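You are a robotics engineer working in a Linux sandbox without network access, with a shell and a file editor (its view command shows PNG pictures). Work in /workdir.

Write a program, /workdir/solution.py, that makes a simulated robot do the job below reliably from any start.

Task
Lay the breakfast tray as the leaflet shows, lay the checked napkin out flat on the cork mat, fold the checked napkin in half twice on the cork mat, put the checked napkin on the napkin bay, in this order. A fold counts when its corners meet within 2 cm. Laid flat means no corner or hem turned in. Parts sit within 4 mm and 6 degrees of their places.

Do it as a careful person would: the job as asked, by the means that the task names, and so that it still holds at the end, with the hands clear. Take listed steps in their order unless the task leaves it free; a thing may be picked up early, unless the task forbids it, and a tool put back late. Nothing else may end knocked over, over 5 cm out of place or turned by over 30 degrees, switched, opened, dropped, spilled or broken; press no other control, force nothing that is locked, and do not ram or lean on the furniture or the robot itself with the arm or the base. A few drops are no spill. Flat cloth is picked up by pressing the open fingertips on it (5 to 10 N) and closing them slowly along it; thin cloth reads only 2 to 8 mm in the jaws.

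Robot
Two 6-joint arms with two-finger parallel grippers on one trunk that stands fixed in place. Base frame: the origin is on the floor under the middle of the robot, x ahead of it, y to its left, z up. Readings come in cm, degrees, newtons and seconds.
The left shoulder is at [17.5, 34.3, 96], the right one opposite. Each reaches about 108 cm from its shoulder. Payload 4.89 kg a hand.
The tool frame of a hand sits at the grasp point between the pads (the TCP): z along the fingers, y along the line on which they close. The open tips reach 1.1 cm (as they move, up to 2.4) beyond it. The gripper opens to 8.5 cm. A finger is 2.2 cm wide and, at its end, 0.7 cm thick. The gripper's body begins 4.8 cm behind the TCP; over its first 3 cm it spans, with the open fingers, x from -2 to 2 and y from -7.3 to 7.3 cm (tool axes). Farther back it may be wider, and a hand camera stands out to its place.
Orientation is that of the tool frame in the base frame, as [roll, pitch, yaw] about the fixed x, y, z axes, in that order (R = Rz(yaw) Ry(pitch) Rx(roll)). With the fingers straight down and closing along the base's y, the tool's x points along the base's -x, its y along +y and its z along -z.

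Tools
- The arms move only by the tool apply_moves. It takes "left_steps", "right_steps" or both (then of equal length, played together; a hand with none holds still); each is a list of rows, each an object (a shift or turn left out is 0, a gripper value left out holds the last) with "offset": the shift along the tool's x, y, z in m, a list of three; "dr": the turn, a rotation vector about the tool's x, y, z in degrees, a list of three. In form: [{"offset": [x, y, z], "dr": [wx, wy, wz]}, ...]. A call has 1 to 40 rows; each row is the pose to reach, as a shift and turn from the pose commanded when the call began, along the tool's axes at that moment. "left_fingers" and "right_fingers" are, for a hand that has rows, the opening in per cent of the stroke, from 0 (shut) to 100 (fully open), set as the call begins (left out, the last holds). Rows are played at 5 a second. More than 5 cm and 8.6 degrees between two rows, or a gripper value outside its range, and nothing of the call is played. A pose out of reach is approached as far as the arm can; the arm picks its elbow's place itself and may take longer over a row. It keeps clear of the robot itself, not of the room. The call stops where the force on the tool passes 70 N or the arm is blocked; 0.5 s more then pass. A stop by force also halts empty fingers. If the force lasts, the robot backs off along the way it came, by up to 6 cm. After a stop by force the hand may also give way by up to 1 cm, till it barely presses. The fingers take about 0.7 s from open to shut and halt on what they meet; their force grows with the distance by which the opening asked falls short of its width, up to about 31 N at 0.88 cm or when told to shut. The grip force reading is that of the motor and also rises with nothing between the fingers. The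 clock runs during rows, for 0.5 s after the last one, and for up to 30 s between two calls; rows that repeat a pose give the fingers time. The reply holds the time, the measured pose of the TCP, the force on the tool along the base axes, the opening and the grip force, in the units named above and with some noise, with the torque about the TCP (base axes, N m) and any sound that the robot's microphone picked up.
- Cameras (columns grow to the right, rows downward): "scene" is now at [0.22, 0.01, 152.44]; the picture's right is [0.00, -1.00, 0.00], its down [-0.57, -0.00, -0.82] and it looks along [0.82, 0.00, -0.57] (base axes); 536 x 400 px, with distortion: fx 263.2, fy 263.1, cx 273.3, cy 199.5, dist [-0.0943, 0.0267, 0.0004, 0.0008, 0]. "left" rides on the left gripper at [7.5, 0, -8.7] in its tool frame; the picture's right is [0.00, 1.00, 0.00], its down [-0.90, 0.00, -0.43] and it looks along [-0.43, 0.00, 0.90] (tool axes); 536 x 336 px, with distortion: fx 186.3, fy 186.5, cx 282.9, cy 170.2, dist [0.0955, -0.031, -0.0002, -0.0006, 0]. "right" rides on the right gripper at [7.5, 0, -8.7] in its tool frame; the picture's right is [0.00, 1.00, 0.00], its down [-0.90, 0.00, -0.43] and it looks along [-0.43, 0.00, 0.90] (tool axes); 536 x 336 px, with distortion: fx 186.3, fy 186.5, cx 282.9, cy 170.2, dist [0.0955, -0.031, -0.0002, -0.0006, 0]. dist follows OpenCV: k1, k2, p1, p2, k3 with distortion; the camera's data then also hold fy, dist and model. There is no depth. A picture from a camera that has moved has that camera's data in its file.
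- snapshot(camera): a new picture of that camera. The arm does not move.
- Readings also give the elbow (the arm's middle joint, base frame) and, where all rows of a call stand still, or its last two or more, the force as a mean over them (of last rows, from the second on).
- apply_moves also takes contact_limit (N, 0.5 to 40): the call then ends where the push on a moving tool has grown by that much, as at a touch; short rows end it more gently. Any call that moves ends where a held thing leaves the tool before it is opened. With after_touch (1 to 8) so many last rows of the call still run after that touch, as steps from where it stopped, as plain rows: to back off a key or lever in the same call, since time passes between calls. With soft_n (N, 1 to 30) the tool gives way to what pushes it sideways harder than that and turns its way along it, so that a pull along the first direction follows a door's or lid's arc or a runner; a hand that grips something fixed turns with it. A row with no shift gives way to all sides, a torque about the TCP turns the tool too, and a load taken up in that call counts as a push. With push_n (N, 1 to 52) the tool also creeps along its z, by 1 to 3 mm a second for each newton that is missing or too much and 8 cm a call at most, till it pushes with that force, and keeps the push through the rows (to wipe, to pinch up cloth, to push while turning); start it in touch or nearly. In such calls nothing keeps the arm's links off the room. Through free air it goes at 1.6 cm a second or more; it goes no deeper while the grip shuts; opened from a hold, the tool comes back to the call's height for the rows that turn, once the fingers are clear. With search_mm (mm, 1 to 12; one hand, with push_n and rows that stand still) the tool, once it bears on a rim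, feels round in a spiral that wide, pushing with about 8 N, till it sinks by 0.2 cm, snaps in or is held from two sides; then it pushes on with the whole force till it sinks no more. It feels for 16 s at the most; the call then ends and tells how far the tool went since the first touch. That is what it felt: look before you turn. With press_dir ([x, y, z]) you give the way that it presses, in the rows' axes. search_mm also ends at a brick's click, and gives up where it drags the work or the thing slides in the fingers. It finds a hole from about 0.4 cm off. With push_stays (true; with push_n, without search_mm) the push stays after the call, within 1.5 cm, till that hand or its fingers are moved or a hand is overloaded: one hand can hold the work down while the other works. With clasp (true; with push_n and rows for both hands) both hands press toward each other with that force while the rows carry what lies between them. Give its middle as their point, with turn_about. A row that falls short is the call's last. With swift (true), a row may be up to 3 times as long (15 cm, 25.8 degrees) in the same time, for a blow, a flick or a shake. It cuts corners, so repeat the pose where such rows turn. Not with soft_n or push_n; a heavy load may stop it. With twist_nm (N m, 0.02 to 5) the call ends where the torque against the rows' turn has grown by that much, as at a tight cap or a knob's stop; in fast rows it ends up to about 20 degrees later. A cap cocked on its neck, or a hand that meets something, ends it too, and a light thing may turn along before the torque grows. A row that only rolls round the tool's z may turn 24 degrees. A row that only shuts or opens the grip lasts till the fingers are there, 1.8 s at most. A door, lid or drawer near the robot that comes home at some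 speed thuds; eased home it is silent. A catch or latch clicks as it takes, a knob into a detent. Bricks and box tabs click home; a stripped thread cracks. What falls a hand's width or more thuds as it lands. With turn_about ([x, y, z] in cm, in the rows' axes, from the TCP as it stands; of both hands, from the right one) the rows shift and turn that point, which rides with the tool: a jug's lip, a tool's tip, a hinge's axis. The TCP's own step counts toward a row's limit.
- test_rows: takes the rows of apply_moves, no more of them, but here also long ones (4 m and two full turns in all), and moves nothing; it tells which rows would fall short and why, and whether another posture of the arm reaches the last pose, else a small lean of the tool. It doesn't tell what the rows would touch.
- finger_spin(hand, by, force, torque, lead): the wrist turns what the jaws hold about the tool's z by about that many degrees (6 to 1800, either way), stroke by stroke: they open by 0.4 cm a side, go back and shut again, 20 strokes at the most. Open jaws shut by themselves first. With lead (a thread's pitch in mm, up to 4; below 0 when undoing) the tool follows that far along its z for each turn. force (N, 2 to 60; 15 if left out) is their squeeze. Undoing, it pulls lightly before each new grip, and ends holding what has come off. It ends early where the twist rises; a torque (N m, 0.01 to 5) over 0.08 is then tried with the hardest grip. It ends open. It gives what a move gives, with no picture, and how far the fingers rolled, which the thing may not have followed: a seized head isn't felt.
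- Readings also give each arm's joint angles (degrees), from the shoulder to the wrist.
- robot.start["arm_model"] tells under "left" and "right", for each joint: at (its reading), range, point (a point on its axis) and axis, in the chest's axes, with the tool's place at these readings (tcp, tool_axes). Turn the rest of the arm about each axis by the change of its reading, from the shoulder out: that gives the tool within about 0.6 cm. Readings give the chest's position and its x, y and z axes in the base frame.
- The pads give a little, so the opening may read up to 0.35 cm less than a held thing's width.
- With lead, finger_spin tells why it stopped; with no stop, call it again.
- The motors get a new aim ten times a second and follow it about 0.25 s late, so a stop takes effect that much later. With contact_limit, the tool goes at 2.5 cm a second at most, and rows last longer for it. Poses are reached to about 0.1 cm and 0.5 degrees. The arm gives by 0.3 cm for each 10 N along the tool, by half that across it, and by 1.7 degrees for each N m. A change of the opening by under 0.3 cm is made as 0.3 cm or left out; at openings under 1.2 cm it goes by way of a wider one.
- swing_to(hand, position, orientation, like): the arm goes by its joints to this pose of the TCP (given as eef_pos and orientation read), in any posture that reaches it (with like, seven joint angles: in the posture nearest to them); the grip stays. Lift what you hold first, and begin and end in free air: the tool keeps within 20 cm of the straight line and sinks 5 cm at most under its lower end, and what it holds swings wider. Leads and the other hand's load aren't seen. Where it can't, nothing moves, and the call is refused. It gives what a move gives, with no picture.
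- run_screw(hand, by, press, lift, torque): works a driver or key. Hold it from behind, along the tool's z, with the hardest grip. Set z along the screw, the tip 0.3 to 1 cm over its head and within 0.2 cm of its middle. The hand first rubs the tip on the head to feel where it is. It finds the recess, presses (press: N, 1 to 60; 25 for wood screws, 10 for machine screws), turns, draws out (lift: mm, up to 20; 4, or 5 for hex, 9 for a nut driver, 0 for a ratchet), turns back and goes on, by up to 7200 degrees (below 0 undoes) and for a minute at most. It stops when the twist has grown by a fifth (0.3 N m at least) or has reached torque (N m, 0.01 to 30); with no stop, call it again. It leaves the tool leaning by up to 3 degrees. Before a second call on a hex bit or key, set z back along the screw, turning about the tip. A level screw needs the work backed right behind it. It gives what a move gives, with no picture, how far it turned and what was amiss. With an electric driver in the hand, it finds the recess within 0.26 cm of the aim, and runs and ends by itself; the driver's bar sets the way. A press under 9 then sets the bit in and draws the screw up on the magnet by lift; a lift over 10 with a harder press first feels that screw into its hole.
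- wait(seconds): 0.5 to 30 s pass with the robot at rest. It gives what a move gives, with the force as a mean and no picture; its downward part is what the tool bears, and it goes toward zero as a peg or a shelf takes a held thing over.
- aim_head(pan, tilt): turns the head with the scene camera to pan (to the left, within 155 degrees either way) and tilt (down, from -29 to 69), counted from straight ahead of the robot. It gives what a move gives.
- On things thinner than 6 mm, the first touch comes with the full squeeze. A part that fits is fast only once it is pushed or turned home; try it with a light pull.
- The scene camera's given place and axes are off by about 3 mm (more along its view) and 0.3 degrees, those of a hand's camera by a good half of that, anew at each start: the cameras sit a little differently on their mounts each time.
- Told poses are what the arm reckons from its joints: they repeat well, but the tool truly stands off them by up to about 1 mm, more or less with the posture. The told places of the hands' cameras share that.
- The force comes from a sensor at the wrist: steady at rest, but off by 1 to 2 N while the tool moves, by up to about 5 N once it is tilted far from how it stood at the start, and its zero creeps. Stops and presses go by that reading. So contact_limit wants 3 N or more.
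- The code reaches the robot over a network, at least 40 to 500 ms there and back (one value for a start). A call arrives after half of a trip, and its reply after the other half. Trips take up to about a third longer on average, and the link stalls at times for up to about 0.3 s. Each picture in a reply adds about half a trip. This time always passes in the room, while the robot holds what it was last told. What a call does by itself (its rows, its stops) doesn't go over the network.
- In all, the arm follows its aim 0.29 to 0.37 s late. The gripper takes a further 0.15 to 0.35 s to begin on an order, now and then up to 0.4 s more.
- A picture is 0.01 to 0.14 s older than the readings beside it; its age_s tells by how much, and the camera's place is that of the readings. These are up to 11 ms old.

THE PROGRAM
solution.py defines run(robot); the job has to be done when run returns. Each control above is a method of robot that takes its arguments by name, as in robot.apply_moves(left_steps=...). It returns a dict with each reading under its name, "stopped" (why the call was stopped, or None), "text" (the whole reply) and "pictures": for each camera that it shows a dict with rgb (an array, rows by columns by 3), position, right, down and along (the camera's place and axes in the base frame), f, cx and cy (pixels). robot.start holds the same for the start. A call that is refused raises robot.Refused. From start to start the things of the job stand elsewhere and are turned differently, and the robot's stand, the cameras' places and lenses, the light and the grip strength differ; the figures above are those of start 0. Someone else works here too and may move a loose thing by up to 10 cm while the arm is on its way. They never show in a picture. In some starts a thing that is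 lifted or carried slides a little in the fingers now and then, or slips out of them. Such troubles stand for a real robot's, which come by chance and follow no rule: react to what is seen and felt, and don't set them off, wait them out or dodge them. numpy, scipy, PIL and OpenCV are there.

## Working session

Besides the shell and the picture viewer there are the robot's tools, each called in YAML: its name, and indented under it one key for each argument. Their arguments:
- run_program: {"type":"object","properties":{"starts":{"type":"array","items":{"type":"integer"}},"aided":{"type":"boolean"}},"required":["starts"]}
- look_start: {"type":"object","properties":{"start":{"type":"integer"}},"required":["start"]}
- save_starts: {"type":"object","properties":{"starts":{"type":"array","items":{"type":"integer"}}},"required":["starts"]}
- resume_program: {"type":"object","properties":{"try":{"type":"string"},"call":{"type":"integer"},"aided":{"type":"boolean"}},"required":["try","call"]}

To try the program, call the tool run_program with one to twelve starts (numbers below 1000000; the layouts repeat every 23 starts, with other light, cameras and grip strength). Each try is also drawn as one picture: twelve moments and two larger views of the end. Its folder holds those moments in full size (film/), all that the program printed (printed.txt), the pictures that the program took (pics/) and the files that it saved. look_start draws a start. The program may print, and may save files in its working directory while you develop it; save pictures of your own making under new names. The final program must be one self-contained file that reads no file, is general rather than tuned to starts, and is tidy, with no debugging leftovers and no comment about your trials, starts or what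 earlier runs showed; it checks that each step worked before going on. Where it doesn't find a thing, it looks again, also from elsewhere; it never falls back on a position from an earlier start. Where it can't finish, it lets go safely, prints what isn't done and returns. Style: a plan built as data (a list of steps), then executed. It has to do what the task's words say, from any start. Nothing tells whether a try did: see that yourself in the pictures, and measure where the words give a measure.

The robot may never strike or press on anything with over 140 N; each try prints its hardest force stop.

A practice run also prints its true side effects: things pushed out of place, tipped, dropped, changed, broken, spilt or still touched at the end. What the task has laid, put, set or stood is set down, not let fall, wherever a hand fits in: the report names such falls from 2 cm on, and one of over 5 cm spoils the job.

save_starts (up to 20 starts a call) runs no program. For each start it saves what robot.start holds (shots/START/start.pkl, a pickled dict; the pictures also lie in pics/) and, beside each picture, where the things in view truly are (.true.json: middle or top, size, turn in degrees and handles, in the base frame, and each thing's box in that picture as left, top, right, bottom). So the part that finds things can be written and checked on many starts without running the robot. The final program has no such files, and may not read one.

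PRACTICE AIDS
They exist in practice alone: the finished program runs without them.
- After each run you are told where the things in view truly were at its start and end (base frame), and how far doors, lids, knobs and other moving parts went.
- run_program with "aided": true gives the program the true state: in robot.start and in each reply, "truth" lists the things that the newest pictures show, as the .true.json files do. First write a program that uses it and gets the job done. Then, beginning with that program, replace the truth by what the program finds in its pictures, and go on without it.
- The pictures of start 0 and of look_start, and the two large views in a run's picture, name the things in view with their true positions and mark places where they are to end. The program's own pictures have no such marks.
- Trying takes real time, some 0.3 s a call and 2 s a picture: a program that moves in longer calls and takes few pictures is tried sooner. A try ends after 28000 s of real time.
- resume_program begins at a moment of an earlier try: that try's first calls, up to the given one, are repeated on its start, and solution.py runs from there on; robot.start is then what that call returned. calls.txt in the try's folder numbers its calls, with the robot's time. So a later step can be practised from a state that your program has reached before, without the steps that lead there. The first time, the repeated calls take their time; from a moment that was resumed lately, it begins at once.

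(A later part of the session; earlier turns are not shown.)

```bash
cd /workdir/dev; cat table.py; cat tray.py; cat e40.py
```

```text
class Table:
    """What is known of the table: where the mat, the tray and the parts are, and which parts are laid."""

    def __init__(self):
        self.mat = self.tray = None
        self.stances, self.laid = {}, {}

    def on_tray(self, offset, tray=None):
        x, y, yaw = self.tray if tray is None else tray
        return [x, y] + offset[0] * unit(yaw) + offset[1] * unit(yaw + 90)

    def seat(self, place):
        """The stance of a part that sits in a well or in another part."""
        if place in WELLS:
            return standing(self.on_tray(WELLS[place]), TRAY_FLOOR)
        return standing(self.stances[place], TRAY_FLOOR + place.seat)

    def things(self, but=()):
        """The parts as upright cylinders: (middle, radius, top)."""
        clouds = [placed(stance, part.cloud) for part, stance in self.stances.items() if part not in but]
        return [(c.mean(0)[:2], length((c - c.mean(0))[:, :2]).max(), c[:, 2].max()) for c in clouds]

    def clearance(self, points, but=()):
        """The least distance from the points to the parts."""
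        return min([np.maximum(length(points[:, :2] - middle) - radius, points[:, 2] - top).min()
                    for middle, radius, top in self.things(but)], default=np.inf)

    def room(self, q, gap=0.0):
        """How far a hand stays from the breakfast tray and the crockery, and its body from the table."""
        points = hand_points(q, gap)
        beside = (np.abs(points[:, :2] - self.tray[:2]) - np.array(TRAY_SIZE) / 2).max(1)
        body = points[length(points - q[:3]) > 5]
        return min(np.maximum(beside, points[:, 2] - TRAY_RIM).min(), body[:, 2].min() - TABLE_Z, self.clearance(points))


# ---------------------------------------------------------------- laying the tray

HOVER_Z, JAW_ROOM, SURE = 86.5, 1.8, 0.42


def hovering(q):
    return np.r_[q[:2], HOVER_Z, q[3:]]


def holding(part, stance, spin, tilt):
    """The left hand's pose round a part: spun about the part's axis, and tilted from it."""
    height, width, depth = part.grip
    r = tilts(stance) @ axes(pose(np.zeros(3), spin, tilt * unit(spin)))
    place = placed(stance, height * UP[None])[0] + (depth - tip_reach(width)) * r[:, 2]
    return posed(place, r, radial("left", place))


class TrayWork:
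    """The left hand's work with the crockery."""

    def __init__(self, body, table):
        self.body, self.table = body, table
        self.load = None    # the part in the fingers, its points in the tool's frame, and the pose at which it was taken

    def travel(self, q):
        """Goes to a pose that is above all the crockery."""
        self.body.raise_to(["left"], HOVER_Z)
        self.body.move({"left": q}, {"left": STROKE}, rest=2)

    def view(self, target, distance, yaw=None):
        self.travel(view_pose("left", np.r_[target[:2], WELL_TOP], distance, yaw))
        return self.body.snap("left")

    def look_round(self):
        """Finds the tray and the mat roughly with the head's camera."""
        body = self.body
        body.raise_to(HANDS, HOVER_Z)
        body.move({h: pose([42, 62 * SIDE[h], 104]) for h in HANDS})
        for pan, tilt in ((0, 42), (20, 35), (-20, 35), (0, 55)):
            body.call("aim_head", pan=pan, tilt=tilt)
            pic = body.snap("scene")
            tray, mat = (find_board(pic, size, [85, 5], np.array([25, 55]), 0.5, yaws)
                         for size, yaws in ((TRAY_SIZE, range(-24, 25, 4)), (MAT_SIZE, [0])))
            if tray is not None and mat is not None:
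                return tray, mat
        raise Trouble("the breakfast tray and the cork mat are not to be seen")

    def find_boards(self):
        """Finds the tray and the mat with the hand's camera; what is laid goes along if the tray has moved."""
        table = self.table
        for afresh in (table.tray is None, True):
            tray, mat = self.look_round() if afresh else (table.tray, table.mat)
            pic = self.view(tray[:2] - [4, 5], 45, 0)
            tray = find_board(pic, TRAY_SIZE, tray, 8, 0.25, tray[2] + np.arange(-8, 8.1, 1))
            mat = find_board(pic, MAT_SIZE, mat, 4, 0.25) if table.mat is None else table.mat
            if tray is not None and mat is not None:
                break
        else:
            raise Trouble("the hand's camera does not find the tray and the mat")
        log("boards", tray, mat)
        if table.tray is None or length((tray - table.tray) * [1, 1, 0.3]) > 0.7:
            table.tray, table.mat = tray, mat[:2]
            for part, place in table.laid.items():
                table.stances[part] = table.seat(place)

    def measure_wells(self):
        """Sights the empty wells from several sides; solves for the tray's place and for how the camera sits on the hand."""
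        body, table = self.body, self.table
        middle, sightings = table.on_tray(np.mean(list(WELLS.values()), 0)), []
        empty = [well for name, well in WELLS.items() if name not in table.laid.values()]
        for distance, turn in ((30, 0), (20, -50), (20, 50), (20, 0)) if empty else ():
            pic = self.view(middle, distance, radial("left", middle) + turn)
            r = axes(body.at("left"))
            for well in empty:
                seen = find_well(pic, table.on_tray(well), well[2])
                if seen is not None:
                    ray = seen - pic.pos
                    onto = np.eye(3) - np.outer(ray, UP) / ray[2]
                    sightings.append((well, seen, onto @ np.hstack([r, np.cross(r.T, ray).T]), 20 / length(ray)))

        def misfit(x):
            off = [((seen + effect @ x[:6])[:2] - table.on_tray(well, table.tray + x[6:])) * weight for well, seen, effect, weight in sightings]
            return np.r_[np.ravel(off) / 0.05, x[:3] / 0.17, x[3:6] / np.radians(0.2), x[6:] / [0.5, 0.5, 1.0]]

        fit = optimize.least_squares(misfit, np.zeros(9), loss="soft_l1")
        body.mount_error["left"] += fit.x[:6]
        table.tray = table.tray + fit.x[6:]
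        log("mount", body.mount_error["left"][:3], np.degrees(body.mount_error["left"][3:]), len(sightings), "rms", np.std(fit.fun[:-9]) * 0.05, "tray", table.tray)

    def find_tray(self):
        self.find_boards()
        self.measure_wells()
        self.take_stock([part for part in PARTS if part not in self.table.laid])

    def take_stock(self, parts):
        """Looks for parts on and beside the tray, from other sides too if one of them is not seen; returns those."""
        table = self.table
        area, best = table.tray[:2] + [-3, 14], {part: (0.3, None) for part in parts}
        for shift, distance, yaw in (([-1, 9], 38, 0), ([11, 9], 26, -30), ([-7, 9], 26, 30), ([3, -8], 34, 0), ([-8, 16], 36, -20)):
            missing = [part for part in parts if best[part][0] < SURE + 0.06]
            if not missing:
                break
            pic = self.view(area + shift, distance, yaw)
            for part, toppled in product(missing, (False, True)):
                if best[part][0] < SURE + 0.06:
                    found = [find_part(pic, part, stance, (22, 30)) for stance in likely_stances(part, area, toppled)[toppled:]]
                    best[part] = max(found + [best[part]], key=lambda f: f[0])
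        for part, (score, stance) in best.items():
            log("  stock", part.name, score, stance)
            table.stances.pop(part, None)
            if stance is not None:
                table.stances[part] = stance

    def examine(self, part):
        """Looks at a part from three sides, for it may stand on anything or lie on its side."""
        stances = self.table.stances
        spot = placed(stances.pop(part), part.middle[None])[0]
        pics = [self.view(spot, 21 + part.middle[2], radial("left", spot) + turn) for turn in (0, -65, 65)]
        score, stance = find_stance(pics, part, spot)
        if score > 0.3:
            stances[part] = stance

    def grips(self, part, seat, base):
        """Poses to take the part and to set it down upright, as clear of the other things as may be."""
        table, gap = self.table, part.grip[1] + JAW_ROOM

        def best(stance, tilt):
            options = [(-np.inf, None)]
            for spin in range(0, 360, 10):
                q = holding(part, stance, radial("left", stance) + spin, tilt)
                if reaches("left", q) and reaches("left", hovering(q)):
                    points = hand_points(q, gap)
                    room = min(1.5, table.clearance(points, (part, base)), 5 * (points[:, 2].min() - TRAY_FLOOR),
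                               table.tray[0] + TRAY_SIZE[0] / 2 + 2 - points[:, 0].max())
                    level = abs(axes(q)[2, 1])
                    options.append((room - abs(q[3] - radial("left", q)) / 150 - (length(q[4:]) / 30) ** 2 / 2 - 6 * level, q))
            return max(options, key=lambda o: o[0])

        most = 40 if length(table.stances[part][3:]) < 5 else 64
        pairs = [(best(table.stances[part], tilt), best(seat, tilt), tilt) for tilt in range(-most * (most > 40), most + 1, 4)]
        take, put, _ = max(pairs, key=lambda p: p[0][0] + p[1][0] - abs(p[2]) / 50)
        if take[1] is None or put[1] is None:
            raise Trouble(f"the {part.name} is out of reach")
        log("  grips", take[1], take[0], put[1], put[0])
        return take[1], put[1]

    def approach(self, part, seat, base, disturbed):
        """Brings the hand over the part, and follows the part if it has been moved; returns the poses of grips."""
        table = self.table
        for _ in range(5):
            if part not in table.stances:
                self.take_stock([part])
            if part in table.stances and disturbed:
                self.examine(part)
            disturbed = True
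            if part in table.stances:
                take, put = self.grips(part, seat, base)
                self.travel(hovering(take))
                pic, expected = self.body.snap("left"), table.stances.pop(part)
                for thing, stance in table.stances.items():
                    score, seen = (0, stance) if thing in table.laid else find_part(pic, thing, stance, 11)
                    if score > SURE and length(seen - stance) > 1:
                        table.stances[thing] = seen
                score, seen = find_part(pic, part, expected, 11)
                log("  hover", part.name, score, seen)
                if score > 0.3:
                    table.stances[part] = seen
                    if length(seen - expected) < 0.8:
                        return moved(take, (seen - expected)[:3]), put
        raise Trouble(f"the {part.name} is not to be found")

    def pick(self, part, take):
        """Takes the part; returns how far it sits off the planned place in the fingers, in the tool's frame."""
        body, stance = self.body, self.table.stances[part]
        body.move({"left": moved(hovering(take), -2 * UP)}, {"left": part.grip[1] + JAW_ROOM}, rest=3)
        if body.go({"left": take}, step=0.5, rest=1, contact_limit=5):
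            raise Trouble(f"the fingers met something on the way to the {part.name}")
        score, seen = find_part(body.snap("left"), part, stance, 2)
        log("  between", score, seen - stance)
        if score < 0.22 or length(seen - stance) > 0.8:
            raise Trouble(f"the {part.name} is not between the fingers")
        body.stay(["left"], 0, rows=5)
        rep("gripped", ["left"])
        if abs(body.gap("left") - part.grip[1]) > 0.7:
            raise Trouble(f"the {part.name} is not in the grip")
        q, stance = body.at("left"), stance + 0.3 * (seen - stance)
        self.load = part, (placed(stance, part.cloud) - q[:3]) @ axes(q), q
        return ((stance - self.table.stances.pop(part))[:3] - (q - take)[:3]) @ axes(q) * [1, 0, 1]

    def carry(self, put):
        """Brings the load over a pose; it goes round the other parts, and no higher than it takes to clear the rims."""
        body, table = self.body, self.table
        (part, cloud, _), share = self.load, np.linspace(0, 1, 21)[:, None]
        straight = body.at("left") + share * (put - body.at("left"))
        shapes = np.array([np.vstack([q[:3] + cloud[::3] @ axes(q).T, hand_points(q, part.grip[1])]) for q in straight])
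        aside, options = np.r_[unit(heading(put - straight[0]) + 90), 0], []
        for bow, wave in product(range(-10, 11, 2), (-3, 0, 3)):
            bend = (bow * np.sin(np.pi * share) + wave * np.sin(2 * np.pi * share)) * aside
            points = shapes + bend[:, None]
            below = np.where(points[..., 0] < table.tray[0] + TRAY_SIZE[0] / 2 + 1.5, TRAY_RIM, HOVER_Z)
            for middle, radius, top in table.things():
                below = np.maximum(below, top * (length(points[..., :2] - middle) < radius + 0.7))
            lift = ndimage.maximum_filter1d((below + 1.1 - points[..., 2]).max(1), 3)
            way = straight + np.pad(bend + lift[:, None] * UP, ((0, 0), (0, 3)))
            options.append((length(np.diff(way[:, :3], axis=0)).sum() + 5 * lift.mean(), way))
        way = next((way for _, way in sorted(options, key=lambda o: o[0]) if all(reaches("left", q) for q in way[5:-5])), None)
        if way is None:
            raise Trouble(f"there is no way for the {part.name}")
        log("  way", way[::4, :3].ravel())
        body.move({"left": np.vstack([way[:1], way])}, step=2.6, rest=1)
        rep("carried", ["left"])
        if abs(body.gap("left") - part.grip[1]) > 0.7:
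            raise Trouble(f"the {part.name} has slipped in the fingers")

    def set_down(self, put, feel=False):
        """Lowers the load till it touches, feels for its seat if asked, and lets go; tells whether it went home at once."""
        body, (part, *_) = self.body, self.load
        touched = body.go({"left": moved(put, -1.2 * UP)}, step=0.2, contact_limit=3.5)
        body.stay(["left"], rows=2)
        high = body.at("left")[2] - put[2]
        rep(f"touched {high:.2f}", ["left"])
        if feel and 0.22 < high < 0.8:
            body.stay(["left"], rows=3, push_n=8, search_mm=4, press_dir=(-axes(put)[2]).tolist())
            rep(f"searched {body.at('left')[2] - put[2]:.2f}", ["left"])
        body.stay(["left"], part.grip[1] + JAW_ROOM, rows=5)
        self.load = None
        return bool(touched) and abs(high) < 0.22

    def sits(self, part, seat, pic=None):
        """Whether the part is in its seat; it is looked at from all sides unless the picture leaves no doubt."""
        stances = self.table.stances
        score, stances[part] = find_part(pic, part, seat, 3) if pic else (0, seat)
        log("  sits", part.name, score, stances[part] - seat, self.body.T.get(part.name, {}).get("centre"), self.body.T.get(part.name, {}).get("tilt"))
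        if score < SURE or length(stances[part] - seat) > 0.25:
            stances[part] = seat
            self.examine(part)
        if part not in stances:
            return False
        off = placed(stances[part], part.middle[None])[0] - part.middle - seat[:3]
        return length(off[:2]) < 0.32 and abs(off[2]) < 0.4 and length(stances[part][3:]) < (9 if part is EGG else 4.5)

    def lay(self, part, place, disturbed=False):
        body, table = self.body, self.table
        if part in table.laid:
            return
        seat = table.seat(place)
        take, put = self.approach(part, seat, place, disturbed)
        put = moved(put, -axes(put) @ self.pick(part, take))
        self.carry(put)
        home = self.set_down(put, feel=part is not EGG)
        self.travel(np.r_[put[:2], max(HOVER_Z, seat[2] + 2 * part.middle[2] + 4), put[3:]])
        if not self.sits(part, seat, body.snap("left") if home else None):
            raise Trouble(f"the {part.name} does not sit in its place")
        table.laid[part] = place

    def set_free(self):
        """After a mishap: puts a part that is still held back where it was taken, and opens the fingers."""
        body = self.body
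        if self.load and abs(body.gap("left") - self.load[0].grip[1]) < 0.3 and "left the tool" not in (body.last["stopped"] or ""):
            self.carry(self.load[2])
            self.set_down(self.load[2])
        self.load = None
        body.stay(["left"], min(STROKE, body.gap("left") + JAW_ROOM), rows=5)

def run(robot):
    b = Body(robot); t=Table(); w=TrayWork(b,t)
    import os,re
    n=int(re.search(r'start(\d+)',os.getcwd()).group(1))
    STEPS=[(SALT,'far right'),(GLASS,'far left'),(POT,'near right'),(CUP,'near left'),(LID,POT),(EGG,CUP)]
    drop={100:(EGG,8),101:(EGG,16),102:(SALT,11),103:(GLASS,10),104:(POT,7),105:(LID,8),106:(CUP,11),107:(EGG,12)}.get(n)
    if drop:
        mv=b.move; done=[]
        def move(ways,*a,**k):
            if w.load and w.load[0] is drop[0] and not done and len(np.atleast_2d(ways['left']))>20:
                done.append(1); mv({'left':ways['left'][:drop[1]+1]},*a,**k)
                b.stay(['left'],drop[0].grip[1]+1.0,rows=5); w.load=None; raise Trouble('test drop')
            return mv(ways,*a,**k)
        b.move=move
    try:
        w.find_tray()
        for part,place in STEPS:
            for k in range(4):
                try:
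                    if k: w.find_tray()
                    w.lay(part,place,k>0); log('LAID',part.name); break
                except Trouble as e:
                    log('TROUBLE',str(e)); print(e)
                    w.set_free()
        w.view(t.tray[:2]+[10,0],26)
        for part in PARTS: x=b.T[part.name]; log('FINAL',part.name,x['centre'],x['tilt'])
        if not drop:
            for part in (SALT,GLASS,EGG,LID): w.examine(part)
    except Exception: log(traceback.format_exc()); print(traceback.format_exc()[-400:])
```

```bash
cd /workdir/dev; cat cloth.py
```

```text
# ---------------------------------------------------------------- laying the napkin out

PINCH_GAP, PINCH_INSET, PINCH_PUSH = 3.4, 1.3, 7.0
TIP_FLAW, HEM_FLAW = 1.15, 0.8


def other(hand):
    return HANDS[1 - HANDS.index(hand)]


def together(steps):
    """Turns a list of {hand: pose} into {hand: list of poses}."""
    return {hand: [step[hand] for step in steps] for hand in steps[0]}


def tips_at(q, spot, height=0.0):
    """The pose, moved so that the lowest edge of the shut fingertips is that high over cloth at a spot."""
    r = axes(q)
    edge = -r[:, :2] @ (np.clip(5 * r[2, :2], -1, 1) * [1.1, 0.7])
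    return np.r_[np.r_[spot, TABLE_Z + 0.25 + height] - tip_reach(0) * r[:, 2] - edge, q[3:]]


class ClothWork:
    """What all the work with the napkin shares."""

    def __init__(self, body, table):
        self.body, self.table = body, table

    def on_mat(self, dx, dy, height):
        return np.r_[self.table.mat + [dx, dy], TABLE_Z + height]

    def parked(self, hand):
        return pose(self.on_mat(-27, 36 * SIDE[hand], 24))

    def alone(self, hand, q, gap):
        """Brings one hand to a pose over the mat, the other one out of its way."""
        body, idle = self.body, other(hand)
        body.raise_to(HANDS, TABLE_Z + 11)
        if length(body.at(idle)[:2] - q[:2]) < 24:
            body.move({idle: self.parked(idle)})
        body.move({hand: q, idle: self.parked(idle)}, {hand: gap}, rest=1)

    def look(self, hand, target, distance, yaw=None, height=0.1):
        self.alone(hand, view_pose(hand, np.r_[target, TABLE_Z], distance, yaw), STROKE)
        return ClothView(self.body.snap(hand), self.table.mat, height=height)

    def survey(self):
        for hand, shift in (("right", [-7, -1]), ("left", [-2, 6]), ("right", [-14, -8])):
            view = self.look(hand, self.table.mat + shift, 43, 0)
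            rep(f"survey {view.area:.0f}", [])
            if view.area > 40:
                return view
        raise Trouble("the napkin is not to be seen on the mat")

    def tips(self, hand):
        q = self.body.at(hand)
        return q[:2] - tips_at(q, np.zeros(2))[:2]

    def holds(self, hand):
        return 0.04 < self.body.gap(hand) < 1.6

    def pinch(self, poses, slack=0.0):
        """Presses the open fingertips on the cloth and shuts them; two hands first slide together by slack each."""
        body = self.body
        low = (0.2 - tip_reach(0) + tip_reach(PINCH_GAP)) * UP
        body.move({h: [moved(q, 3.5 * UP), moved(q, low)] for h, q in poses.items()}, {h: PINCH_GAP for h in poses}, step=3, rest=1)
        body.stay(poses, rows=4, push_n=PINCH_PUSH)
        if slack:
            body.go({h: moved(body.at(h), slack * unit(heading(poses[other(h)] - poses[h]))) for h in poses}, step=0.5, push_n=PINCH_PUSH)
        rep("pushed", list(poses))
        body.stay(poses, 0, rows=5, push_n=PINCH_PUSH)
        rep('shut', list(poses))
        body.go({h: moved(body.at(h), 1.5 * UP) for h in poses}, {h: 0 for h in poses})
        rep("pinched", list(poses))

    def check_grip(self, hands=HANDS):
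        if not all(self.holds(h) for h in hands):
            raise Trouble("the napkin is not in the fingers")

    def let_go(self, hands, gap=3.0):
        """Opens the fingers and draws them back along their own length."""
        body = self.body
        body.stay(hands, gap, rows=4)
        body.go({h: within_reach(h, moved(body.at(h), -7 * axes(body.at(h))[:, 2])) for h in hands}, step=1.8)
        rep("let go", list(hands))


class Spreading(ClothWork):
    def reaching(self, hand, spot, height, yaw):
        q = leaning(hand, np.r_[spot, TABLE_Z + height + 2.7], yaw, level_tips=height < 5)
        return tips_at(within_reach(hand, pose(np.r_[spot, TABLE_Z + height + 2.7], yaw)) if q is None else q, spot, height)

    def corner_grip(self, hand, tip, inward, partner=None):
        """The pose that pinches a corner along its diagonal and keeps the hem to a partner untwisted, or None."""
        yaw, slack = wrap(heading(inward) + 90, radial(hand, tip), 180), 90
        if partner is not None:
            yaw, slack = wrap(wrap(yaw, heading(partner - tip), 180), radial(hand, tip)), 40
        options = []
        for turn in range(-slack, slack + 1, 10):
            q = leaning(hand, np.r_[tip, TABLE_Z + 8], yaw + turn, level_tips=True, most=34)
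            if q is not None and self.table.room(q := tips_at(q, tip + PINCH_INSET * inward), PINCH_GAP) > 0.8:
                options.append((abs(turn) + 1.5 * length(q[4:]), q))
        return min(options, key=lambda o: o[0])[1] if options else None

    def take(self, grips):
        """Looks at the corners from close by and pinches them; grips maps a hand to its (corner, pose). Returns a corner."""
        body = self.body
        hover = {h: within_reach(h, moved(q, 7 * UP)) for h, (_, q) in grips.items()}
        if len(grips) == 1:
            self.alone(*next(iter(hover.items())), STROKE)
        else:
            body.move({"right": within_reach("right", moved(hover["right"], [0, -4, 6]))})
        empty = list(grips)
        for deeper in (0.0, 0.2, 0.6):
            body.move({h: hover[h] for h in empty}, {h: STROKE for h in empty}, rest=2)
            poses = {}
            for h in empty:
                corner, q = grips[h]
                view = ClothView(body.snap(h), self.table.mat, corner.tip, 12.0, 0.07)
                near = [c for c in view.corners() if length(c.tip - corner.tip) < 3.5]
                log("aim", h, corner.tip, corner.score, [(c.tip.round(2).tolist(), round(c.score, 2)) for c in near])
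                if near:
                    corner = max(near, key=lambda c: c.score - 0.12 * length(c.tip - corner.tip))
                elif not view.area or length(view.outline(view.cloth) - corner.tip).min() > 1.5:
                    raise Trouble("the napkin is no longer where it was seen")
                poses[h] = tips_at(q, corner.tip + (PINCH_INSET + deeper) * corner.inward)
            self.pinch(poses, slack=1.5 * (len(poses) - 1))
            empty = [h for h in grips if not self.holds(h)]
            if not empty:
                return corner
        raise Trouble("the fingers do not catch the cloth")

    def lay_down(self, turn=0):
        """Both hands hang the napkin out at the table's edge and draw it over that edge onto the mat.

        If they turn out to hold a diagonal, the left one lets go instead, and the answer is False."""
        body, mat = self.body, self.table.mat
        ends, yaws = {h: self.tips(h) for h in HANDS}, {h: body.at(h)[3] for h in HANDS}
        middle, span = (ends["left"] + ends["right"]) / 2, ends["left"] - ends["right"]
        final = {"left": -50, "right": 50 + turn}

        def pair(centre, height, width, share=1.0):
            across = unit(heading(span) + share * (90 - heading(span)))
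            return {h: self.reaching(h, centre + SIDE[h] * width / 2 * across, height, yaws[h] + share * (final[h] - yaws[h]))
                    for h in HANDS}

        front, width = mat + [-28.5, -2], min(length(span), NAPKIN - 4) - 1
        body.move(together([pair(middle, 12, width, 0)] + [
            pair(middle + s * (front - middle), 12 + 20 * min(1, 1.5 * s), width, s) for s in (0.33, 0.67, 1.0)]))
        taut = body.go(pair(front, 32, NAPKIN + 4), contact_limit=3.0, step=1.0)
        rep("taut")
        self.check_grip()
        if not taut:
            body.move(pair(front, 32, NAPKIN - 8))
            body.stay(["left"], 3.0, rows=4)
            body.move({"left": self.parked("left")})
            return False
        width = length(self.tips("left") - self.tips("right")) - 0.8
        far = mat + [NAPKIN / 2 - 5.0, min(-2, 11.5 - width / 2)]
        body.move(together([pair(front, 32, width), pair(front, 20, width), pair(front + [14, 0], 12, width),
                            pair(far - [6, 0], 3.5, width), pair(far, 1.0, width)]), step=3.5, rest=1)
        rep(f"laid {width:.1f}")
        self.let_go(HANDS)
        return True

    def draw_out(self, turn):
        """The right hand hangs the napkin at the table's edge and draws it across the mat; the left one looks at it."""
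        body = self.body
        way = [(-14, 4, 30), (-28.5, 15, 32), (-28.5, 15, 21), (-14, 3, 14), (10, -15, 5)]
        if self.tips("right")[0] < self.table.mat[0] - 21:
            way[0] = (-24, 10, 30)
        body.move({"left": self.parked("left"), "right": within_reach("right", moved(body.at("right"), 12 * UP))}, {"left": STROKE})
        body.move({"right": [leaning("right", self.on_mat(*p), 45 + turn) for p in way]}, step=4)
        rep("drawn out", ["right"])
        body.move({"left": view_pose("left", self.on_mat(-10, 2, 0), 33)}, rest=1)
        view = ClothView(body.snap("left"), self.table.mat)
        self.check_grip(["right"])
        if not view.area:
            raise Trouble("the napkin is not to be seen on the mat")
        return view

    def take_one(self, corners):
        for corner in corners:
            q = self.corner_grip("right", corner.tip, corner.inward)
            if q is not None:
                return self.take({"right": (corner, q)})
        raise Trouble("no corner of the napkin is within reach")

    def take_second(self, view, tip):
        inward = unit(heading(view.xy[view.cloth & (length(view.xy - tip) < 4)].mean(0) - tip))
        log("shoulder", tip, inward)
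        for deeper in (0.0, 0.5, 1.0):
            q = self.corner_grip("left", tip + deeper * inward, inward)
            if q is None:
                raise Trouble("the left hand does not reach the napkin")
            self.body.move({"left": within_reach("left", moved(q, 8 * UP))}, {"left": STROKE})
            self.pinch({"left": q})
            if self.holds("left"):
                break
        self.check_grip()

    def open_heap(self, view):
        """Draws the napkin out by a corner, then lays it down by that corner and by the next one, or its widest point."""
        first = self.take_one((view if view.area > 300 else self.look("right", view.middle, 25)).corners())
        turn, changed_corner, turned_over = 0, False, False
        for _ in range(4):
            view, held = self.draw_out(turn), self.tips("right")
            line, corners = view.outline(view.cloth), view.corners()
            reach, leftward = length(line - held), unit(heading(view.middle - held) - 90)
            neighbours = [c.tip for c in corners if c.score > 0.8 and 22 < length(c.tip - held) < NAPKIN
                          and (first.score < 0.8 or (c.kind + first.kind) % 2)]
            free = [tip for tip in neighbours if (tip - held) @ leftward > 2]
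            aside = (line - held) @ leftward - 10 * ((reach < min(26, reach.max() - 6)) | (line[:, 0] < self.table.mat[0] - 20))
            tip = free[0] if free else line[np.argmax(aside)]
            log("drawn", view.area, reach.max(), "WPR"[first.kind], first.score, len(free), len(neighbours), length(tip - held), [("WPR"[c.kind], c.tip.round(1).tolist(), round(c.score, 2), round(length(c.tip - held))) for c in corners[:4]])
            if not neighbours and reach.max() < 33 and not changed_corner:
                self.body.move({"right": self.reaching("right", held, 0.8, 45 + turn)})
                self.let_go(["right"])
                first = self.take_one([c for c in corners if length(c.tip - held) > reach.max() - 4])
                turn, changed_corner = 0, True
                continue
            if free or turned_over or (length(tip - held) < 33 and not neighbours):
                self.take_second(view, tip)
                if self.lay_down(turn):
                    return
            turn, turned_over = -180 - turn, True
        raise Trouble("two neighbouring corners of the napkin are not to be had")

    def hem_grips(self, left, right):
        grips = {"left": (left, self.corner_grip("left", left.tip, left.inward, right.tip)),
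                 "right": (right, self.corner_grip("right", right.tip, right.inward, left.tip))}
        return grips if all(q is not None for _, q in grips.values()) else None

    def free_hem(self, view):
        """Grips at the two ends of a whole hem that lies open, or None."""
        corners, options = [c for c in view.corners() if c.score > 0.62], []
        for a in corners:
            for b in corners:
                hem = a.tip - b.tip
                askew = max(min(abs(wrap(heading(e) - heading(hem), 0, 180)) for e in c.edges) for c in (a, b))
                if a.score + b.score > 1.55 and NAPKIN - 3 < length(hem) < NAPKIN + 1.5 and askew < 15 and hem[1] > 0.4 * NAPKIN:
                    options.append((a.score + b.score + 0.2 * ((a.kind + b.kind) % 2), self.hem_grips(a, b)))
        return max((o for o in options if o[1]), key=lambda o: o[0], default=(0, None))[1]

    def comb(self, depth, place, inward):
        """Strokes outward just over the cloth with the shut fingertips, which turns a flap back; False if out of reach."""
        stroke = [(2 * depth + 2.2, 7), (2 * depth + 2.2, 0.1), (0.3, 0.1), (0.3, 5)]
        options = []
        for hand, roll, turn in product(HANDS, (0, 90, 180, 270), (-30, 0, 30)):
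            way = radial(hand, place)
            yaw = wrap(heading(inward) + 90 + roll, way)
            for tilt in range(0, 61, 4):
                poses = [tips_at(pose(np.zeros(3), yaw, tilt * unit(way + turn)), place + s * inward, z) for s, z in stroke]
                if all(reaches(hand, q) for q in poses[::-1]):
                    if min(self.table.room(q) for q in poses) > 0.9:
                        cost = tilt + roll % 180 / 4 + abs(yaw - way) / 15 + 0.1 * length(self.body.at(hand)[:2] - place)
                        options.append((cost, hand, poses))
                    break
        if not options:
            return False
        _, hand, poses = min(options, key=lambda o: o[0])
        self.alone(hand, within_reach(hand, moved(poses[0], 3 * UP)), 0)
        self.body.move({hand: [poses[0], moved(poses[1], 1.5 * UP)]}, step=3)
        self.body.move({hand: poses[1:3]}, step=0.7, rest=1)
        rep(f"combed {depth:.1f}", [hand])
        self.body.move({hand: poses[3]})
        return True

    def smooth(self, quad):
        """Looks at each corner from close by and turns back what is turned in; tells whether all is flat."""
        for k, hand in ((0, "left"), (1, "left"), (3, "right"), (2, "right")):
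            tip, inward = quad.tips[k], quad.inward[k]
            for combed in range(4):
                yaw = wrap(heading(inward) + 90, radial(hand, tip), 180)
                self.alone(hand, view_pose(hand, np.r_[tip + 2 * inward, TABLE_Z], 24, yaw), STROKE)
                view = ClothView(self.body.snap(hand), self.table.mat, tip + 5 * inward, 14.0, 0.08)
                flaws = view.flaws(tip, inward) if view.area > 60 else None
                rep(f"corner {k} {flaws and [round(float(f[0]), 2) for f in flaws]} {flaws and flaws[0][1].round(1)}", [])
                if flaws is None:
                    return False
                excess = [flaw[0] - most for flaw, most in zip(flaws, (TIP_FLAW, HEM_FLAW, HEM_FLAW))]
                if max(excess) < 0:
                    break
                if combed == 3 or not self.comb(*flaws[np.argmax(excess)]):
                    return False
        return True

    def set_free(self):
        """After a mishap: brings what the hands still hold down on the mat, and lets go."""
        body = self.body
        busy = [h for h in HANDS if self.holds(h)]
        if len(busy) == 1 and body.at(busy[0])[2] > TABLE_Z + 7:
            hand, idle = busy[0], other(busy[0])
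            body.move({idle: self.parked(idle)}, {idle: STROKE})
            spot = self.table.mat + [4, -4 * SIDE[hand]]
            body.move({hand: [self.reaching(hand, p, z, radial(hand, spot)) for p, z in ((spot - [20, 0], 22), (spot, 1))]})
        elif len(busy) == 2 and body.at("left")[2] > TABLE_Z + 7:
            shift = self.table.mat - (self.tips("left") + self.tips("right")) / 2
            body.move({h: self.reaching(h, self.tips(h) + shift, 1.5, body.at(h)[3]) for h in HANDS})
        self.let_go(HANDS)

    def spread(self):
        by_hem = False
        for _ in range(9):
            view = self.survey()
            quad = view.quad() if view.area > 0.87 * NAPKIN ** 2 else None
            if quad:
                log("quad", quad.tips, quad.sides, quad.short, quad.dent)
            try:
                if quad and quad.sides.min() > NAPKIN - 1.6 and np.abs(quad.tips - self.table.mat).max() < MAT_HALF and self.smooth(quad):
                    return
                grips = None
                if quad:
                    view = self.survey()
                    quad = view.quad()
                    grips = self.hem_grips(*(Corner(quad.tips[k] + quad.short[k] * quad.inward[k], quad.inward[[k, k]], 0, 0, 0) for k in (1, 2)))
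                elif not by_hem:
                    grips = self.free_hem(view)
                by_hem = False
                if grips:
                    self.take(grips)
                    if not self.lay_down():
                        raise Trouble("the hands did not hold one hem")
                    by_hem = True
                else:
                    self.open_heap(view)
            except Trouble as trouble:
                log("TROUBLE", str(trouble))
                self.set_free()
        raise Trouble("the napkin does not come to lie flat")
```

```bash
cd /workdir/dev; cat fold.py; echo -------; cat fold_old4.py; echo ------; cat setup.py e32.py
```

```text
# ---------------------------------------------------------------- folding the napkin

TABLE_EDGE = -22.8      # from the mat's middle
OVERHANG, LEVEL_DIP, SCOOP_GAP, HEM_INSET = 2.3, 10.0, 4.6, 2.3
SHEET, STRIP, SQUARE = np.array([[31.1, 31.1], [15.7, 31.1], [15.9, 15.7]])


def hem_pose(hand, spot, height, dip, way=0.0, skew=0.0):
    """The pose for a hem that lies between the fingers; the cloth runs from them along the heading way, down by dip."""
    yaw = -90 * SIDE[hand]
    for d in dip + np.arange(50.0) * np.sign(33 - dip):
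        r = Rot.from_euler("ZYZ", [way, d, skew], degrees=True).as_matrix() @ axes(pose(np.zeros(3), yaw, (90, 0)))
        q = posed(np.r_[spot, TABLE_Z + height] - tip_reach(0) * r[:, 2], r, yaw + way)
        if reaches(hand, q):
            return q
    raise Trouble(f"the {hand} arm does not reach the napkin at {np.round(spot)}")


def nose_at(q, gap, x, height):
    """The level pose, moved so that the foremost corner of the lower fingertip is at x and that high over the table."""
    r = axes(q)
    nose = r @ [1.1 * np.sign(r[0, 0]), -gap / 2 * np.sign(r[2, 1]), tip_reach(gap)]
    return np.r_[x - nose[0], q[1], TABLE_Z + height - nose[2], q[3:]]


class Folding(ClothWork):
    """The napkin is slid till a hem overhangs the table's edge, where the fingers can take all its layers by their faces."""

    def edge_at(self, width):
        """The place on the table's edge that is handiest for a napkin of this width."""
        mat, room = self.table.mat, MAT_HALF - 1.5 - width / 2
        return np.array([mat[0] + TABLE_EDGE, np.clip(0, mat[1] - room, mat[1] + room)])

    def see_as(self, size, near, short_by=0.0):
        """The napkin's outline and heading; it has to lie as a rectangle of that size, less what may overhang."""
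        for again in (True, False):
            view = self.look("left", near, 12 + size.max(), 0, 0.14 * SHEET.prod() / size.prod())
            if view.area > 0.6 * size.prod():
                quad = view.quad()
                excess = quad.sides - np.tile(size[::-1], 2)
                rep(f"SEE {misfit(self.body)} {view.area:.0f} {view.grain():.1f} {excess.round(1)} {quad.short.round(1)} {quad.tips[1].round(1)} {quad.tips[2].round(1)}", [])
                if excess.max() < 1.4 and (excess + [0, short_by, 0, short_by]).min() > -1.4 and quad.short.max() < 2.0 + short_by:
                    return quad, view.grain()
            if again:
                near = self.survey().middle
        raise Trouble("the napkin does not lie as it should")

    def slide(self, start, legs):
        """Presses on the napkin with the open fingers and moves it as a whole; a leg is (place, turn)."""
        body = self.body
        q = tips_at(pose(np.zeros(3)), start)
        shifts = [np.r_[place - start, 0, turn, 0, 0] for place, turn in legs]
        hand = next((h for h in HANDS if all(reaches(h, moved(q + shift, 7 * UP)) for shift in [0] + shifts)), None)
        if hand is None:
            raise Trouble("no hand reaches the napkin to slide it")
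        self.alone(hand, moved(q, 7 * UP), STROKE)
        body.move({hand: moved(q, -0.8 * UP)}, step=2, rest=1)
        body.stay([hand], rows=4, push_n=5)
        body.move({hand: [body.at(hand) + shift for shift in shifts]}, step=1.2, rest=1, push_n=5)
        body.move({hand: moved(body.at(hand), 6 * UP)})

    def overhang(self, size, near, edge):
        """Slides the near hem over the edge; returns where its middle would be if it did not droop, and its heading."""
        quad, way = self.see_as(size, near)
        depth = (size[0] + quad.sides[1::2].mean()) / 2
        hem, goal = quad.middle - depth / 2 * unit(way), edge - [OVERHANG, 0]
        for _ in range(4):
            self.slide(hem + 7 * unit(way), [(goal + [7, 0] + 0.06 * (goal - hem), -way)])
            quad, way = self.see_as(size, goal + [depth / 2, 0], OVERHANG + 1.5)
            hem = quad.tips[[0, 3]].mean(0) - depth * unit(way)
            log("hem", hem - goal, way)
            if abs(hem[0] - goal[0]) + size[1] / 2 * abs(unit(way)[1]) < 0.6 and abs(hem[1] - goal[1]) < 2:
                return hem, way
        raise Trouble("the napkin does not slide to the table's edge")

    def take_hem(self, grip, edge):
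        """Scoops the drooping hem up with the lower fingers and shuts them on it; grip(spot, height, dip) gives the poses."""
        body = self.body
        hands = list(grip(edge, 0, LEVEL_DIP))

        def noses(back, height, dip=LEVEL_DIP, gap=SCOOP_GAP):
            return {h: nose_at(q, gap, edge[0] - back, height) for h, q in grip(edge - [back + 1, 0], height + 1, dip).items()}

        body.move(together([grip(edge - [0, 0], 15, 55), noses(3, 5, 30), noses(3, -1, 18), noses(2.4, -2.8), noses(0.7, -2.8)]),
                  {h: SCOOP_GAP for h in hands}, rest=1)
        before = {h: body.at(h) for h in hands}
        touched = body.go(noses(-0.7, -2.8), step=0.15, contact_limit=3.5)
        feel = 0.7 - np.mean([body.at(h)[0] - before[h][0] for h in hands])
        rep(f"at face {feel:.2f} {bool(touched)}", hands)
        if touched:
            edge = edge - [feel, 0]
        body.move(together([noses(0.12, -2.8), noses(0.12, -1.9), noses(0.5, -1.2), noses(0.7, -0.2), noses(0.15, -0.1)]), step=0.5, rest=1)
        rep("scooped", hands)
        body.move(noses(0.15, 0.5, gap=0), {h: 0 for h in hands}, step=0.3, rest=2)
        shots("taken", hands)
        self.check_grip(hands)

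    def hem_corner(self, hand, near):
        """Where the near hem and the side of the cloth meet, on that hand's side."""
        view = ClothView(self.body.snap(hand), self.table.mat, near, 11.0, 0.07, 0.2)
        x, y = ((view.outline(view.cloth) - near) * [1, SIDE[hand]]).T if view.area else np.zeros((2, 0))
        hem = x[(x < 4.5) & (y < -2) & (y > -6.5)]
        side = y[(np.abs(x - np.median(hem) - 3) < 1.5) & (y > -4)] if len(hem) else []
        if not len(side):
            raise Trouble("the napkin's lower hem is not to be seen")
        return near + [np.median(hem), SIDE[hand] * np.median(side)]

    def fold(self, size, near):
        """Takes the near hem, draws the other end onto the mat over the edge, and brings the hem back over that end."""
        body, width = self.body, size[1]
        edge = self.edge_at(width)
        hem, askew = self.overhang(size, near, edge)
        edge[1] = hem[1]

        def pair(centre, height, dip, way=0.0):
            splay = 12 * (width < 20)
            return {h: hem_pose(h, centre + SIDE[h] * (width / 2 - HEM_INSET) * unit(way + 90), height, dip, way, -splay * SIDE[h])
                    for h in HANDS}

        def follow(points, step, origin=edge, way=0.0):
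            body.move(together([pair(origin + s * unit(way), z, dip, way) for s, z, dip in points]), step=step, rest=2)

        body.move({"right": moved(pair(edge, 15, 55)["right"], [0, -14, 0]), "left": pair(edge, 15, 55)["left"]})
        self.take_hem(pair, edge)
        depth = np.mean([(body.at(h)[:3] + tip_reach(0) * axes(body.at(h))[:, 2])[0] for h in HANDS]) - hem[0]
        follow([(0, 4, 25), (1, 14, 60), (0, 27, 90), (-4, 31, 90), (-4, 23, 90)], 3.5)
        self.check_grip()
        follow([(3, 22, 90), (12, 19, 90), (22.5, 17, 90), (21.5, 12.5, 80), (15.5, 7.5, 60)], 2.3)
        self.check_grip()
        left, right = (self.hem_corner(h, edge + [4.5, SIDE[h] * width / 2]) for h in HANDS)
        rep(f"B {left.round(2)} {right.round(2)} depth {depth:.2f}", [])
        way, lower = heading(left - right) - 90, (left + right) / 2
        follow([(4, 3.5, 45), (0, 1.6, 35)], 1.5, lower + depth * unit(way), way - askew)
        rep("laid")
        self.let_go(HANDS, 1.8)
        return lower + [NAPKIN / 4, 0]

    def fold_once(self):
        self.middle = self.fold(SHEET, self.table.mat - [4, 2])
        self.see_as(STRIP, self.middle)

    def fold_again(self):
        quad, way = self.see_as(STRIP, self.middle)
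        rep("STRIP", [])
        middle = self.edge_at(STRIP[0]) + [NAPKIN / 2 + 2, 0]
        self.slide(quad.middle, [(np.array([middle[0], quad.middle[1]]), 0), (middle, -90 - way)])
        self.middle = self.fold(STRIP[::-1], middle)

    def carry_to_bay(self):
        """The left hand takes the four corners together, hangs the napkin by them and lays it along its diagonal."""
        body, bay = self.body, self.table.tray + BAY
        edge = self.edge_at(SQUARE[1])
        edge[1] = max(edge[1] - 4, self.table.mat[1] - 12)
        rep("SQUARE", [])
        hem, _ = self.overhang(SQUARE, self.middle, edge)
        edge[1] = hem[1] + SQUARE[1] / 2 - 2.0

        def hand(spot, height, dip, way=0.0):
            return {"left": hem_pose("left", spot, height, dip, way, -way)}

        self.take_hem(hand, edge)
        end, out = bay + (SQUARE / 2 - 2.0) * [-1, 1], unit(-45)
        body.move(together([hand(edge, 4, 25, -20), hand(edge + [5, -3], 14, 60, -45), hand(edge + [10, -2], 22.5, 85, -45),
                            hand(end + 20 * out, 22.5, 85, -45)]), step=2.5, rest=3)
        self.check_grip(["left"])
        body.move(together([hand(end + 16 * out, 15, 75, -45), hand(end + 7 * out, 6, 58, -35), hand(end, *self.last_pose)]), step=2, rest=1)
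        shots("in bay", ["left"])
        self.let_go(["left"], 1.8)
        self.look("left", bay, 24, 0)
        rep(f"END {misfit(body)} {(truth_corners(body).mean(0)[:2] - bay).round(1)}", [])
        q = tips_at(pose(np.zeros(3), -45), bay + 1.5 * out, 0.6 + 0.3)
        body.move({"left": [moved(q, 5 * UP), q]}, {"left": 0}, step=2.5, rest=2)
        body.move({"left": moved(q, -9.5 * out)}, step=1.0, rest=1)
        rep("stroked", ["left"])
        body.move({"left": moved(body.at("left"), 6 * UP)})
        self.look("left", bay, 24, 0)
        rep(f"IRONED {misfit(body)}", [])
-------


# ---------------------------------------------------------------- folding the napkin

TABLE_EDGE = -23.5      # from the mat's middle


@dataclass
class Hold:
    """How two hands hold the cloth along a line: half their distance, their lean toward each other, the pinch's width."""
    half: float
    splay: float
    gap: float
    yaws: dict

    def poses(self, centre, height, way, tilt=0.0):
        """The line runs across the heading way; the fingers lean that way by tilt, or more if the arms need it."""
        for lean in np.arange(tilt, 50, 2.0):
            poses = {h: tips_at(pose(np.zeros(3), way + self.yaws[h], lean * unit(way) - SIDE[h] * self.splay * unit(way + 90)),
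                                centre + SIDE[h] * self.half * unit(way + 90), height) for h in HANDS}
            if all(reaches(h, q, ARM_REACH - 0.3) for h, q in poses.items()):
                return poses
        raise Trouble(f"the arms do not reach the napkin at {centre.round()}, {height}")


SHEET = Hold(13.3, 0.0, 3.4, {"left": -90, "right": 90})
STRIP = Hold(6.1, 14.0, 7.8, {"left": -90, "right": -90})


class Folding(ClothWork):
    push = 7

    def take_line(self, hold, middle, way):
        """Pinches the cloth at two points of a line, and lifts it a little."""
        body = self.body
        body.raise_to(HANDS, TABLE_Z + 11)
        body.move({h: within_reach(h, moved(q, [-4, 10 * SIDE[h], 0])) for h, q in hold.poses(middle, 11, way).items()}, {h: STROKE for h in HANDS})
        body.move(hold.poses(middle, 6, way), rest=1)
        poses = hold.poses(middle, 0, way)
        for h, q in poses.items():
            spot = middle + SIDE[h] * (hold.half - 1) * unit(way + 90)
            shift = ClothView(body.snap(h), self.table.mat, spot, 12, 0.07).on_line(spot, way, 4) - spot
            log("line", spot, shift)
            poses[h] = moved(q, shift)
        self.pinch(poses, hold.gap, push=self.push if hold is STRIP else 7)
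        self.check_grip()

    def fold(self, hold, middle, way, y):
        """Lifts the cloth by its middle line, hangs it in front of the table, and draws it back on over the edge."""
        body = self.body
        self.take_line(hold, middle, way)
        hang, edge = (NAPKIN - hold.gap) / 2, np.array([self.table.mat[0] + TABLE_EDGE, y])
        front = edge - [3.5, 0]
        body.move(together([hold.poses(middle, z, way) for z in (3, 9)] + [
            hold.poses(middle + s * (front - middle), hang + z, way * (1 - s)) for s, z in ((0.1, 1), (0.4, 3), (0.7, 3), (1, 3))]), step=3)
        body.move(hold.poses(front, hang - 6, 0), step=3, rest=2)
        shots("hung")
        self.check_grip()
        body.move(together([hold.poses(edge + [s, 0], z, 0, tilt) for s, z, tilt in
                            ((2, hang - 7, -10), (9, 3, -25), (hang + 3.5, 1.0, -35))]), step=2, rest=1)
        rep("laid")
        body.stay(HANDS, 2.2, rows=4)
        body.go({h: within_reach(h, moved(body.at(h), [4, 0, 5.5])) for h in HANDS}, step=1.8)
        rep("let go")

    def fold_once(self):
        mat = self.table.mat
        view = self.survey()
        way = view.grain()
        self.fold(SHEET, view.on_line(view.on_line(view.middle, way, 12), way + 90, 12), way, np.clip(-8, mat[1] - 4, mat[1] + 4))

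    def fold_again(self):
        mat = self.table.mat
        view = self.survey()
        quad, way = view.quad(), view.grain() + 90
        rep(f"STRIP {view.area:.0f} {way:.1f} {quad.sides.round(1)} {quad.short.round(1)} {(quad.middle - mat).round(1)}", [])
        self.y = np.clip(0, mat[1] - 10, mat[1] + 10)
        self.fold(STRIP, view.on_line(quad.middle, way, 12), way, self.y)

    def see_square(self, near, tag, hand="left"):
        view = self.look(hand, near, 27, 0)
        quad, way = view.quad(), view.grain()
        rep(f"{tag} {misfit(self.body)} {view.area:.0f} {way:.1f} {quad.sides.round(1)} {quad.short.round(1)} {(quad.middle - self.table.mat).round(1)}", [])
        return quad, way

    def slide(self, start, end, turn):
        """Presses on the folded napkin with the open fingers and shifts and turns it as a whole."""
        body = self.body
        q = tips_at(pose(np.zeros(3), -turn / 2 - 20), start)
        self.alone("left", moved(q, 7 * UP), STROKE)
        body.move({"left": moved(q, -0.8 * UP)}, step=2, rest=1)
        body.stay(["left"], rows=4, push_n=5)
        body.move({"left": body.at("left") + np.r_[end - start, 0, turn, 0, 0]}, step=1.0, rest=1, push_n=5)
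        body.move({"left": moved(body.at("left"), 6 * UP)})

    def drag_to_bay(self, gap, inset):
        body, mat, bay = self.body, self.table.mat, self.table.tray + BAY
        quad, way = self.see_square(np.array([mat[0] - 12, self.y]), "SQUARE")
        start = np.array([bay[0], mat[1] + 11])
        self.slide(quad.middle, start, 90 - way)
        quad, way = self.see_square(start, "TURNED")
        spot, way = quad.tips[:2].mean(0) - inset * unit(way + 90), way - 90

        def hand(c, z, way=-90, tilt=0.0):
            return within_reach("left", tips_at(pose(np.zeros(3), way + 90, tilt * unit(way)), c, z))

        self.alone("left", hand(spot, 8, way), STROKE)
        self.pinch({"left": hand(spot, 0, way)}, gap)
        self.check_grip(["left"])
        shots("taken", ["left"])
        goal = bay + [0, NAPKIN / 4 - inset - gap / 4]
        rim = np.array([goal[0], self.table.tray[1] - TRAY_SIZE[1] / 2])
        body.move({"left": [hand(spot, 3, way, 5), hand(rim - [0, 2], 6, tilt=15)]}, step=1.5, rest=1)
        shots("at rim", ["left"])
        body.move({"left": [hand(rim + [0, 6], 5.5, tilt=25), hand(goal - [0, 4], 2.8, tilt=30), hand(goal, 1.7, tilt=30)]}, step=1.5, rest=1)
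        shots("in bay", ["left"])
        self.let_go(["left"], 2.0)
        self.look("left", bay, 24, 0)
        rep(f"END {misfit(body)} {(truth_corners(body).mean(0)[:2] - bay).round(1)}", [])
        spot = bay + [-3.5, NAPKIN / 4 - 3.2]
        body.move({"left": hand(spot, 6)}, {"left": 3.5}, rest=2)
        body.move({"left": hand(spot, 1.0)}, step=2, rest=1)
        body.stay(["left"], rows=4, push_n=5)
        body.go({"left": moved(body.at("left"), [0, -1.0, 0])}, {"left": 5.5}, step=0.3, rest=1, push_n=5)
        body.move({"left": moved(body.at("left"), 6 * UP)})
        self.look("left", bay, 24, 0)
        rep(f"IRONED {misfit(body)}", [])

    def carry_to_bay(self, over):
        body, mat, bay = self.body, self.table.mat, self.table.tray + BAY
        quad, way = self.see_square(np.array([mat[0] - 12, self.y]), "SQUARE")
        edge, half = np.array([mat[0] + TABLE_EDGE, min(3, mat[1] + 10)]), NAPKIN / 8 ** 0.5
        self.slide(quad.middle, edge + [half - over, 0], 45 - way)
        rep(f"SLID {misfit(body)}", [])

        def hand(c, z, way, tilt):
            q = pose(np.zeros(3), way - 90, tilt * unit(way))
            return moved(q, np.r_[c, TABLE_Z + z] - tip_reach(0) * axes(q)[:, 2])

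        body.move({"left": [hand(edge - [4, 0], 12, 0, 30), hand(edge - [9, 0], 5, 0, 85), hand(edge - [8, 0], -0.5, 0, 85)]}, {"left": 7.0}, rest=1)
        shots("before", ["left"])
        body.move({"left": hand(edge - [0.6, 0], 0, 0, 85)}, step=1.5, rest=1)
        shots("around", ["left"])
        body.stay(["left"], 0, rows=5)
        shots("taken", ["left"])
        hang = 2 * half - over
        body.move({"left": [hand(edge, 3, 0, 75), hand(edge + [5, 0], 12, 0, 40), hand(edge + [10, 2], hang + 4, -20, 30)]}, step=2.5)
        end = bay + (half - over) * unit(135)
        body.move({"left": hand(end + (hang + 2) * unit(-55), hang + 2.5, -50, 30)}, step=2.5, rest=3)
        shots("hung", ["left"])
        body.move({"left": [hand(end + 0.8 * hang * unit(-52), 0.75 * hang, -50, 30), hand(end + 0.35 * hang * unit(-45), 4.5, -45, 42),
                            hand(end, 2.2, -45, 45)]}, step=2, rest=1)
        shots("in bay", ["left"])
        self.let_go(["left"], 2.0)
        self.look("left", bay, 24, 0)
        rep(f"END {misfit(body)} {(truth_corners(body).mean(0)[:2] - bay).round(1)}", [])
------

import os,re
def setup(robot):
    b = Body(robot); t=Table()
    m=re.search(r'(\d+)_start(\d+)',os.getcwd()); run_no,n=int(m.group(1)),int(m.group(2))
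    t.mat=np.array(MATS[n%23],float); t.tray=t.mat+[0,34.5]
    for part,k in ((SALT,'far right'),(GLASS,'far left'),(CUP,'near left'),(POT,'near right')): t.feet[part]=np.r_[t.tray+WELLS[k][:2],TRAY_FLOOR]
    t.feet[LID]=t.feet[POT]+3.75*UP; t.feet[EGG]=t.feet[CUP]+2.5*UP
    return b,t,run_no,n
def truth_corners(b): return np.array(b.T['checked napkin']['own_corners'])
def misfit(b):
    c=truth_corners(b); d=c[:,None]-c[None]
    return f"planar {length(d[...,:2]).max():.1f} 3d {length(d).max():.1f}"
MATS=[[85, -7], [85, -12], [85, -7], [85, -17], [85, -12], [85, -7], [90, -12], [85, -17], [85, -12], [85, -7], [85, -7], [85, -12], [85, -12], [85, -2], [85, -7], [90, -12], [85, -7], [85, -7], [85, 3], [85, -17], [85, -7], [85, -17], [85, -2]]

def run(robot):
    b,t,r,n=setup(robot)
    V=[(2.1,42,-5),(2.0,62,-20)][[0,1,2,3,5,6,7,13,15,18,19,21].index(n)%2]
    log('variant',V)
    try:
        s=Spreading(b,t); s.spread(); rep('FLAT',[])
        w=Folding(b,t); w.last_pose=V; w.fold_once(); w.fold_again(); w.carry_to_bay()
    except Exception: log(traceback.format_exc()); print(traceback.format_exc()[-100:])
```

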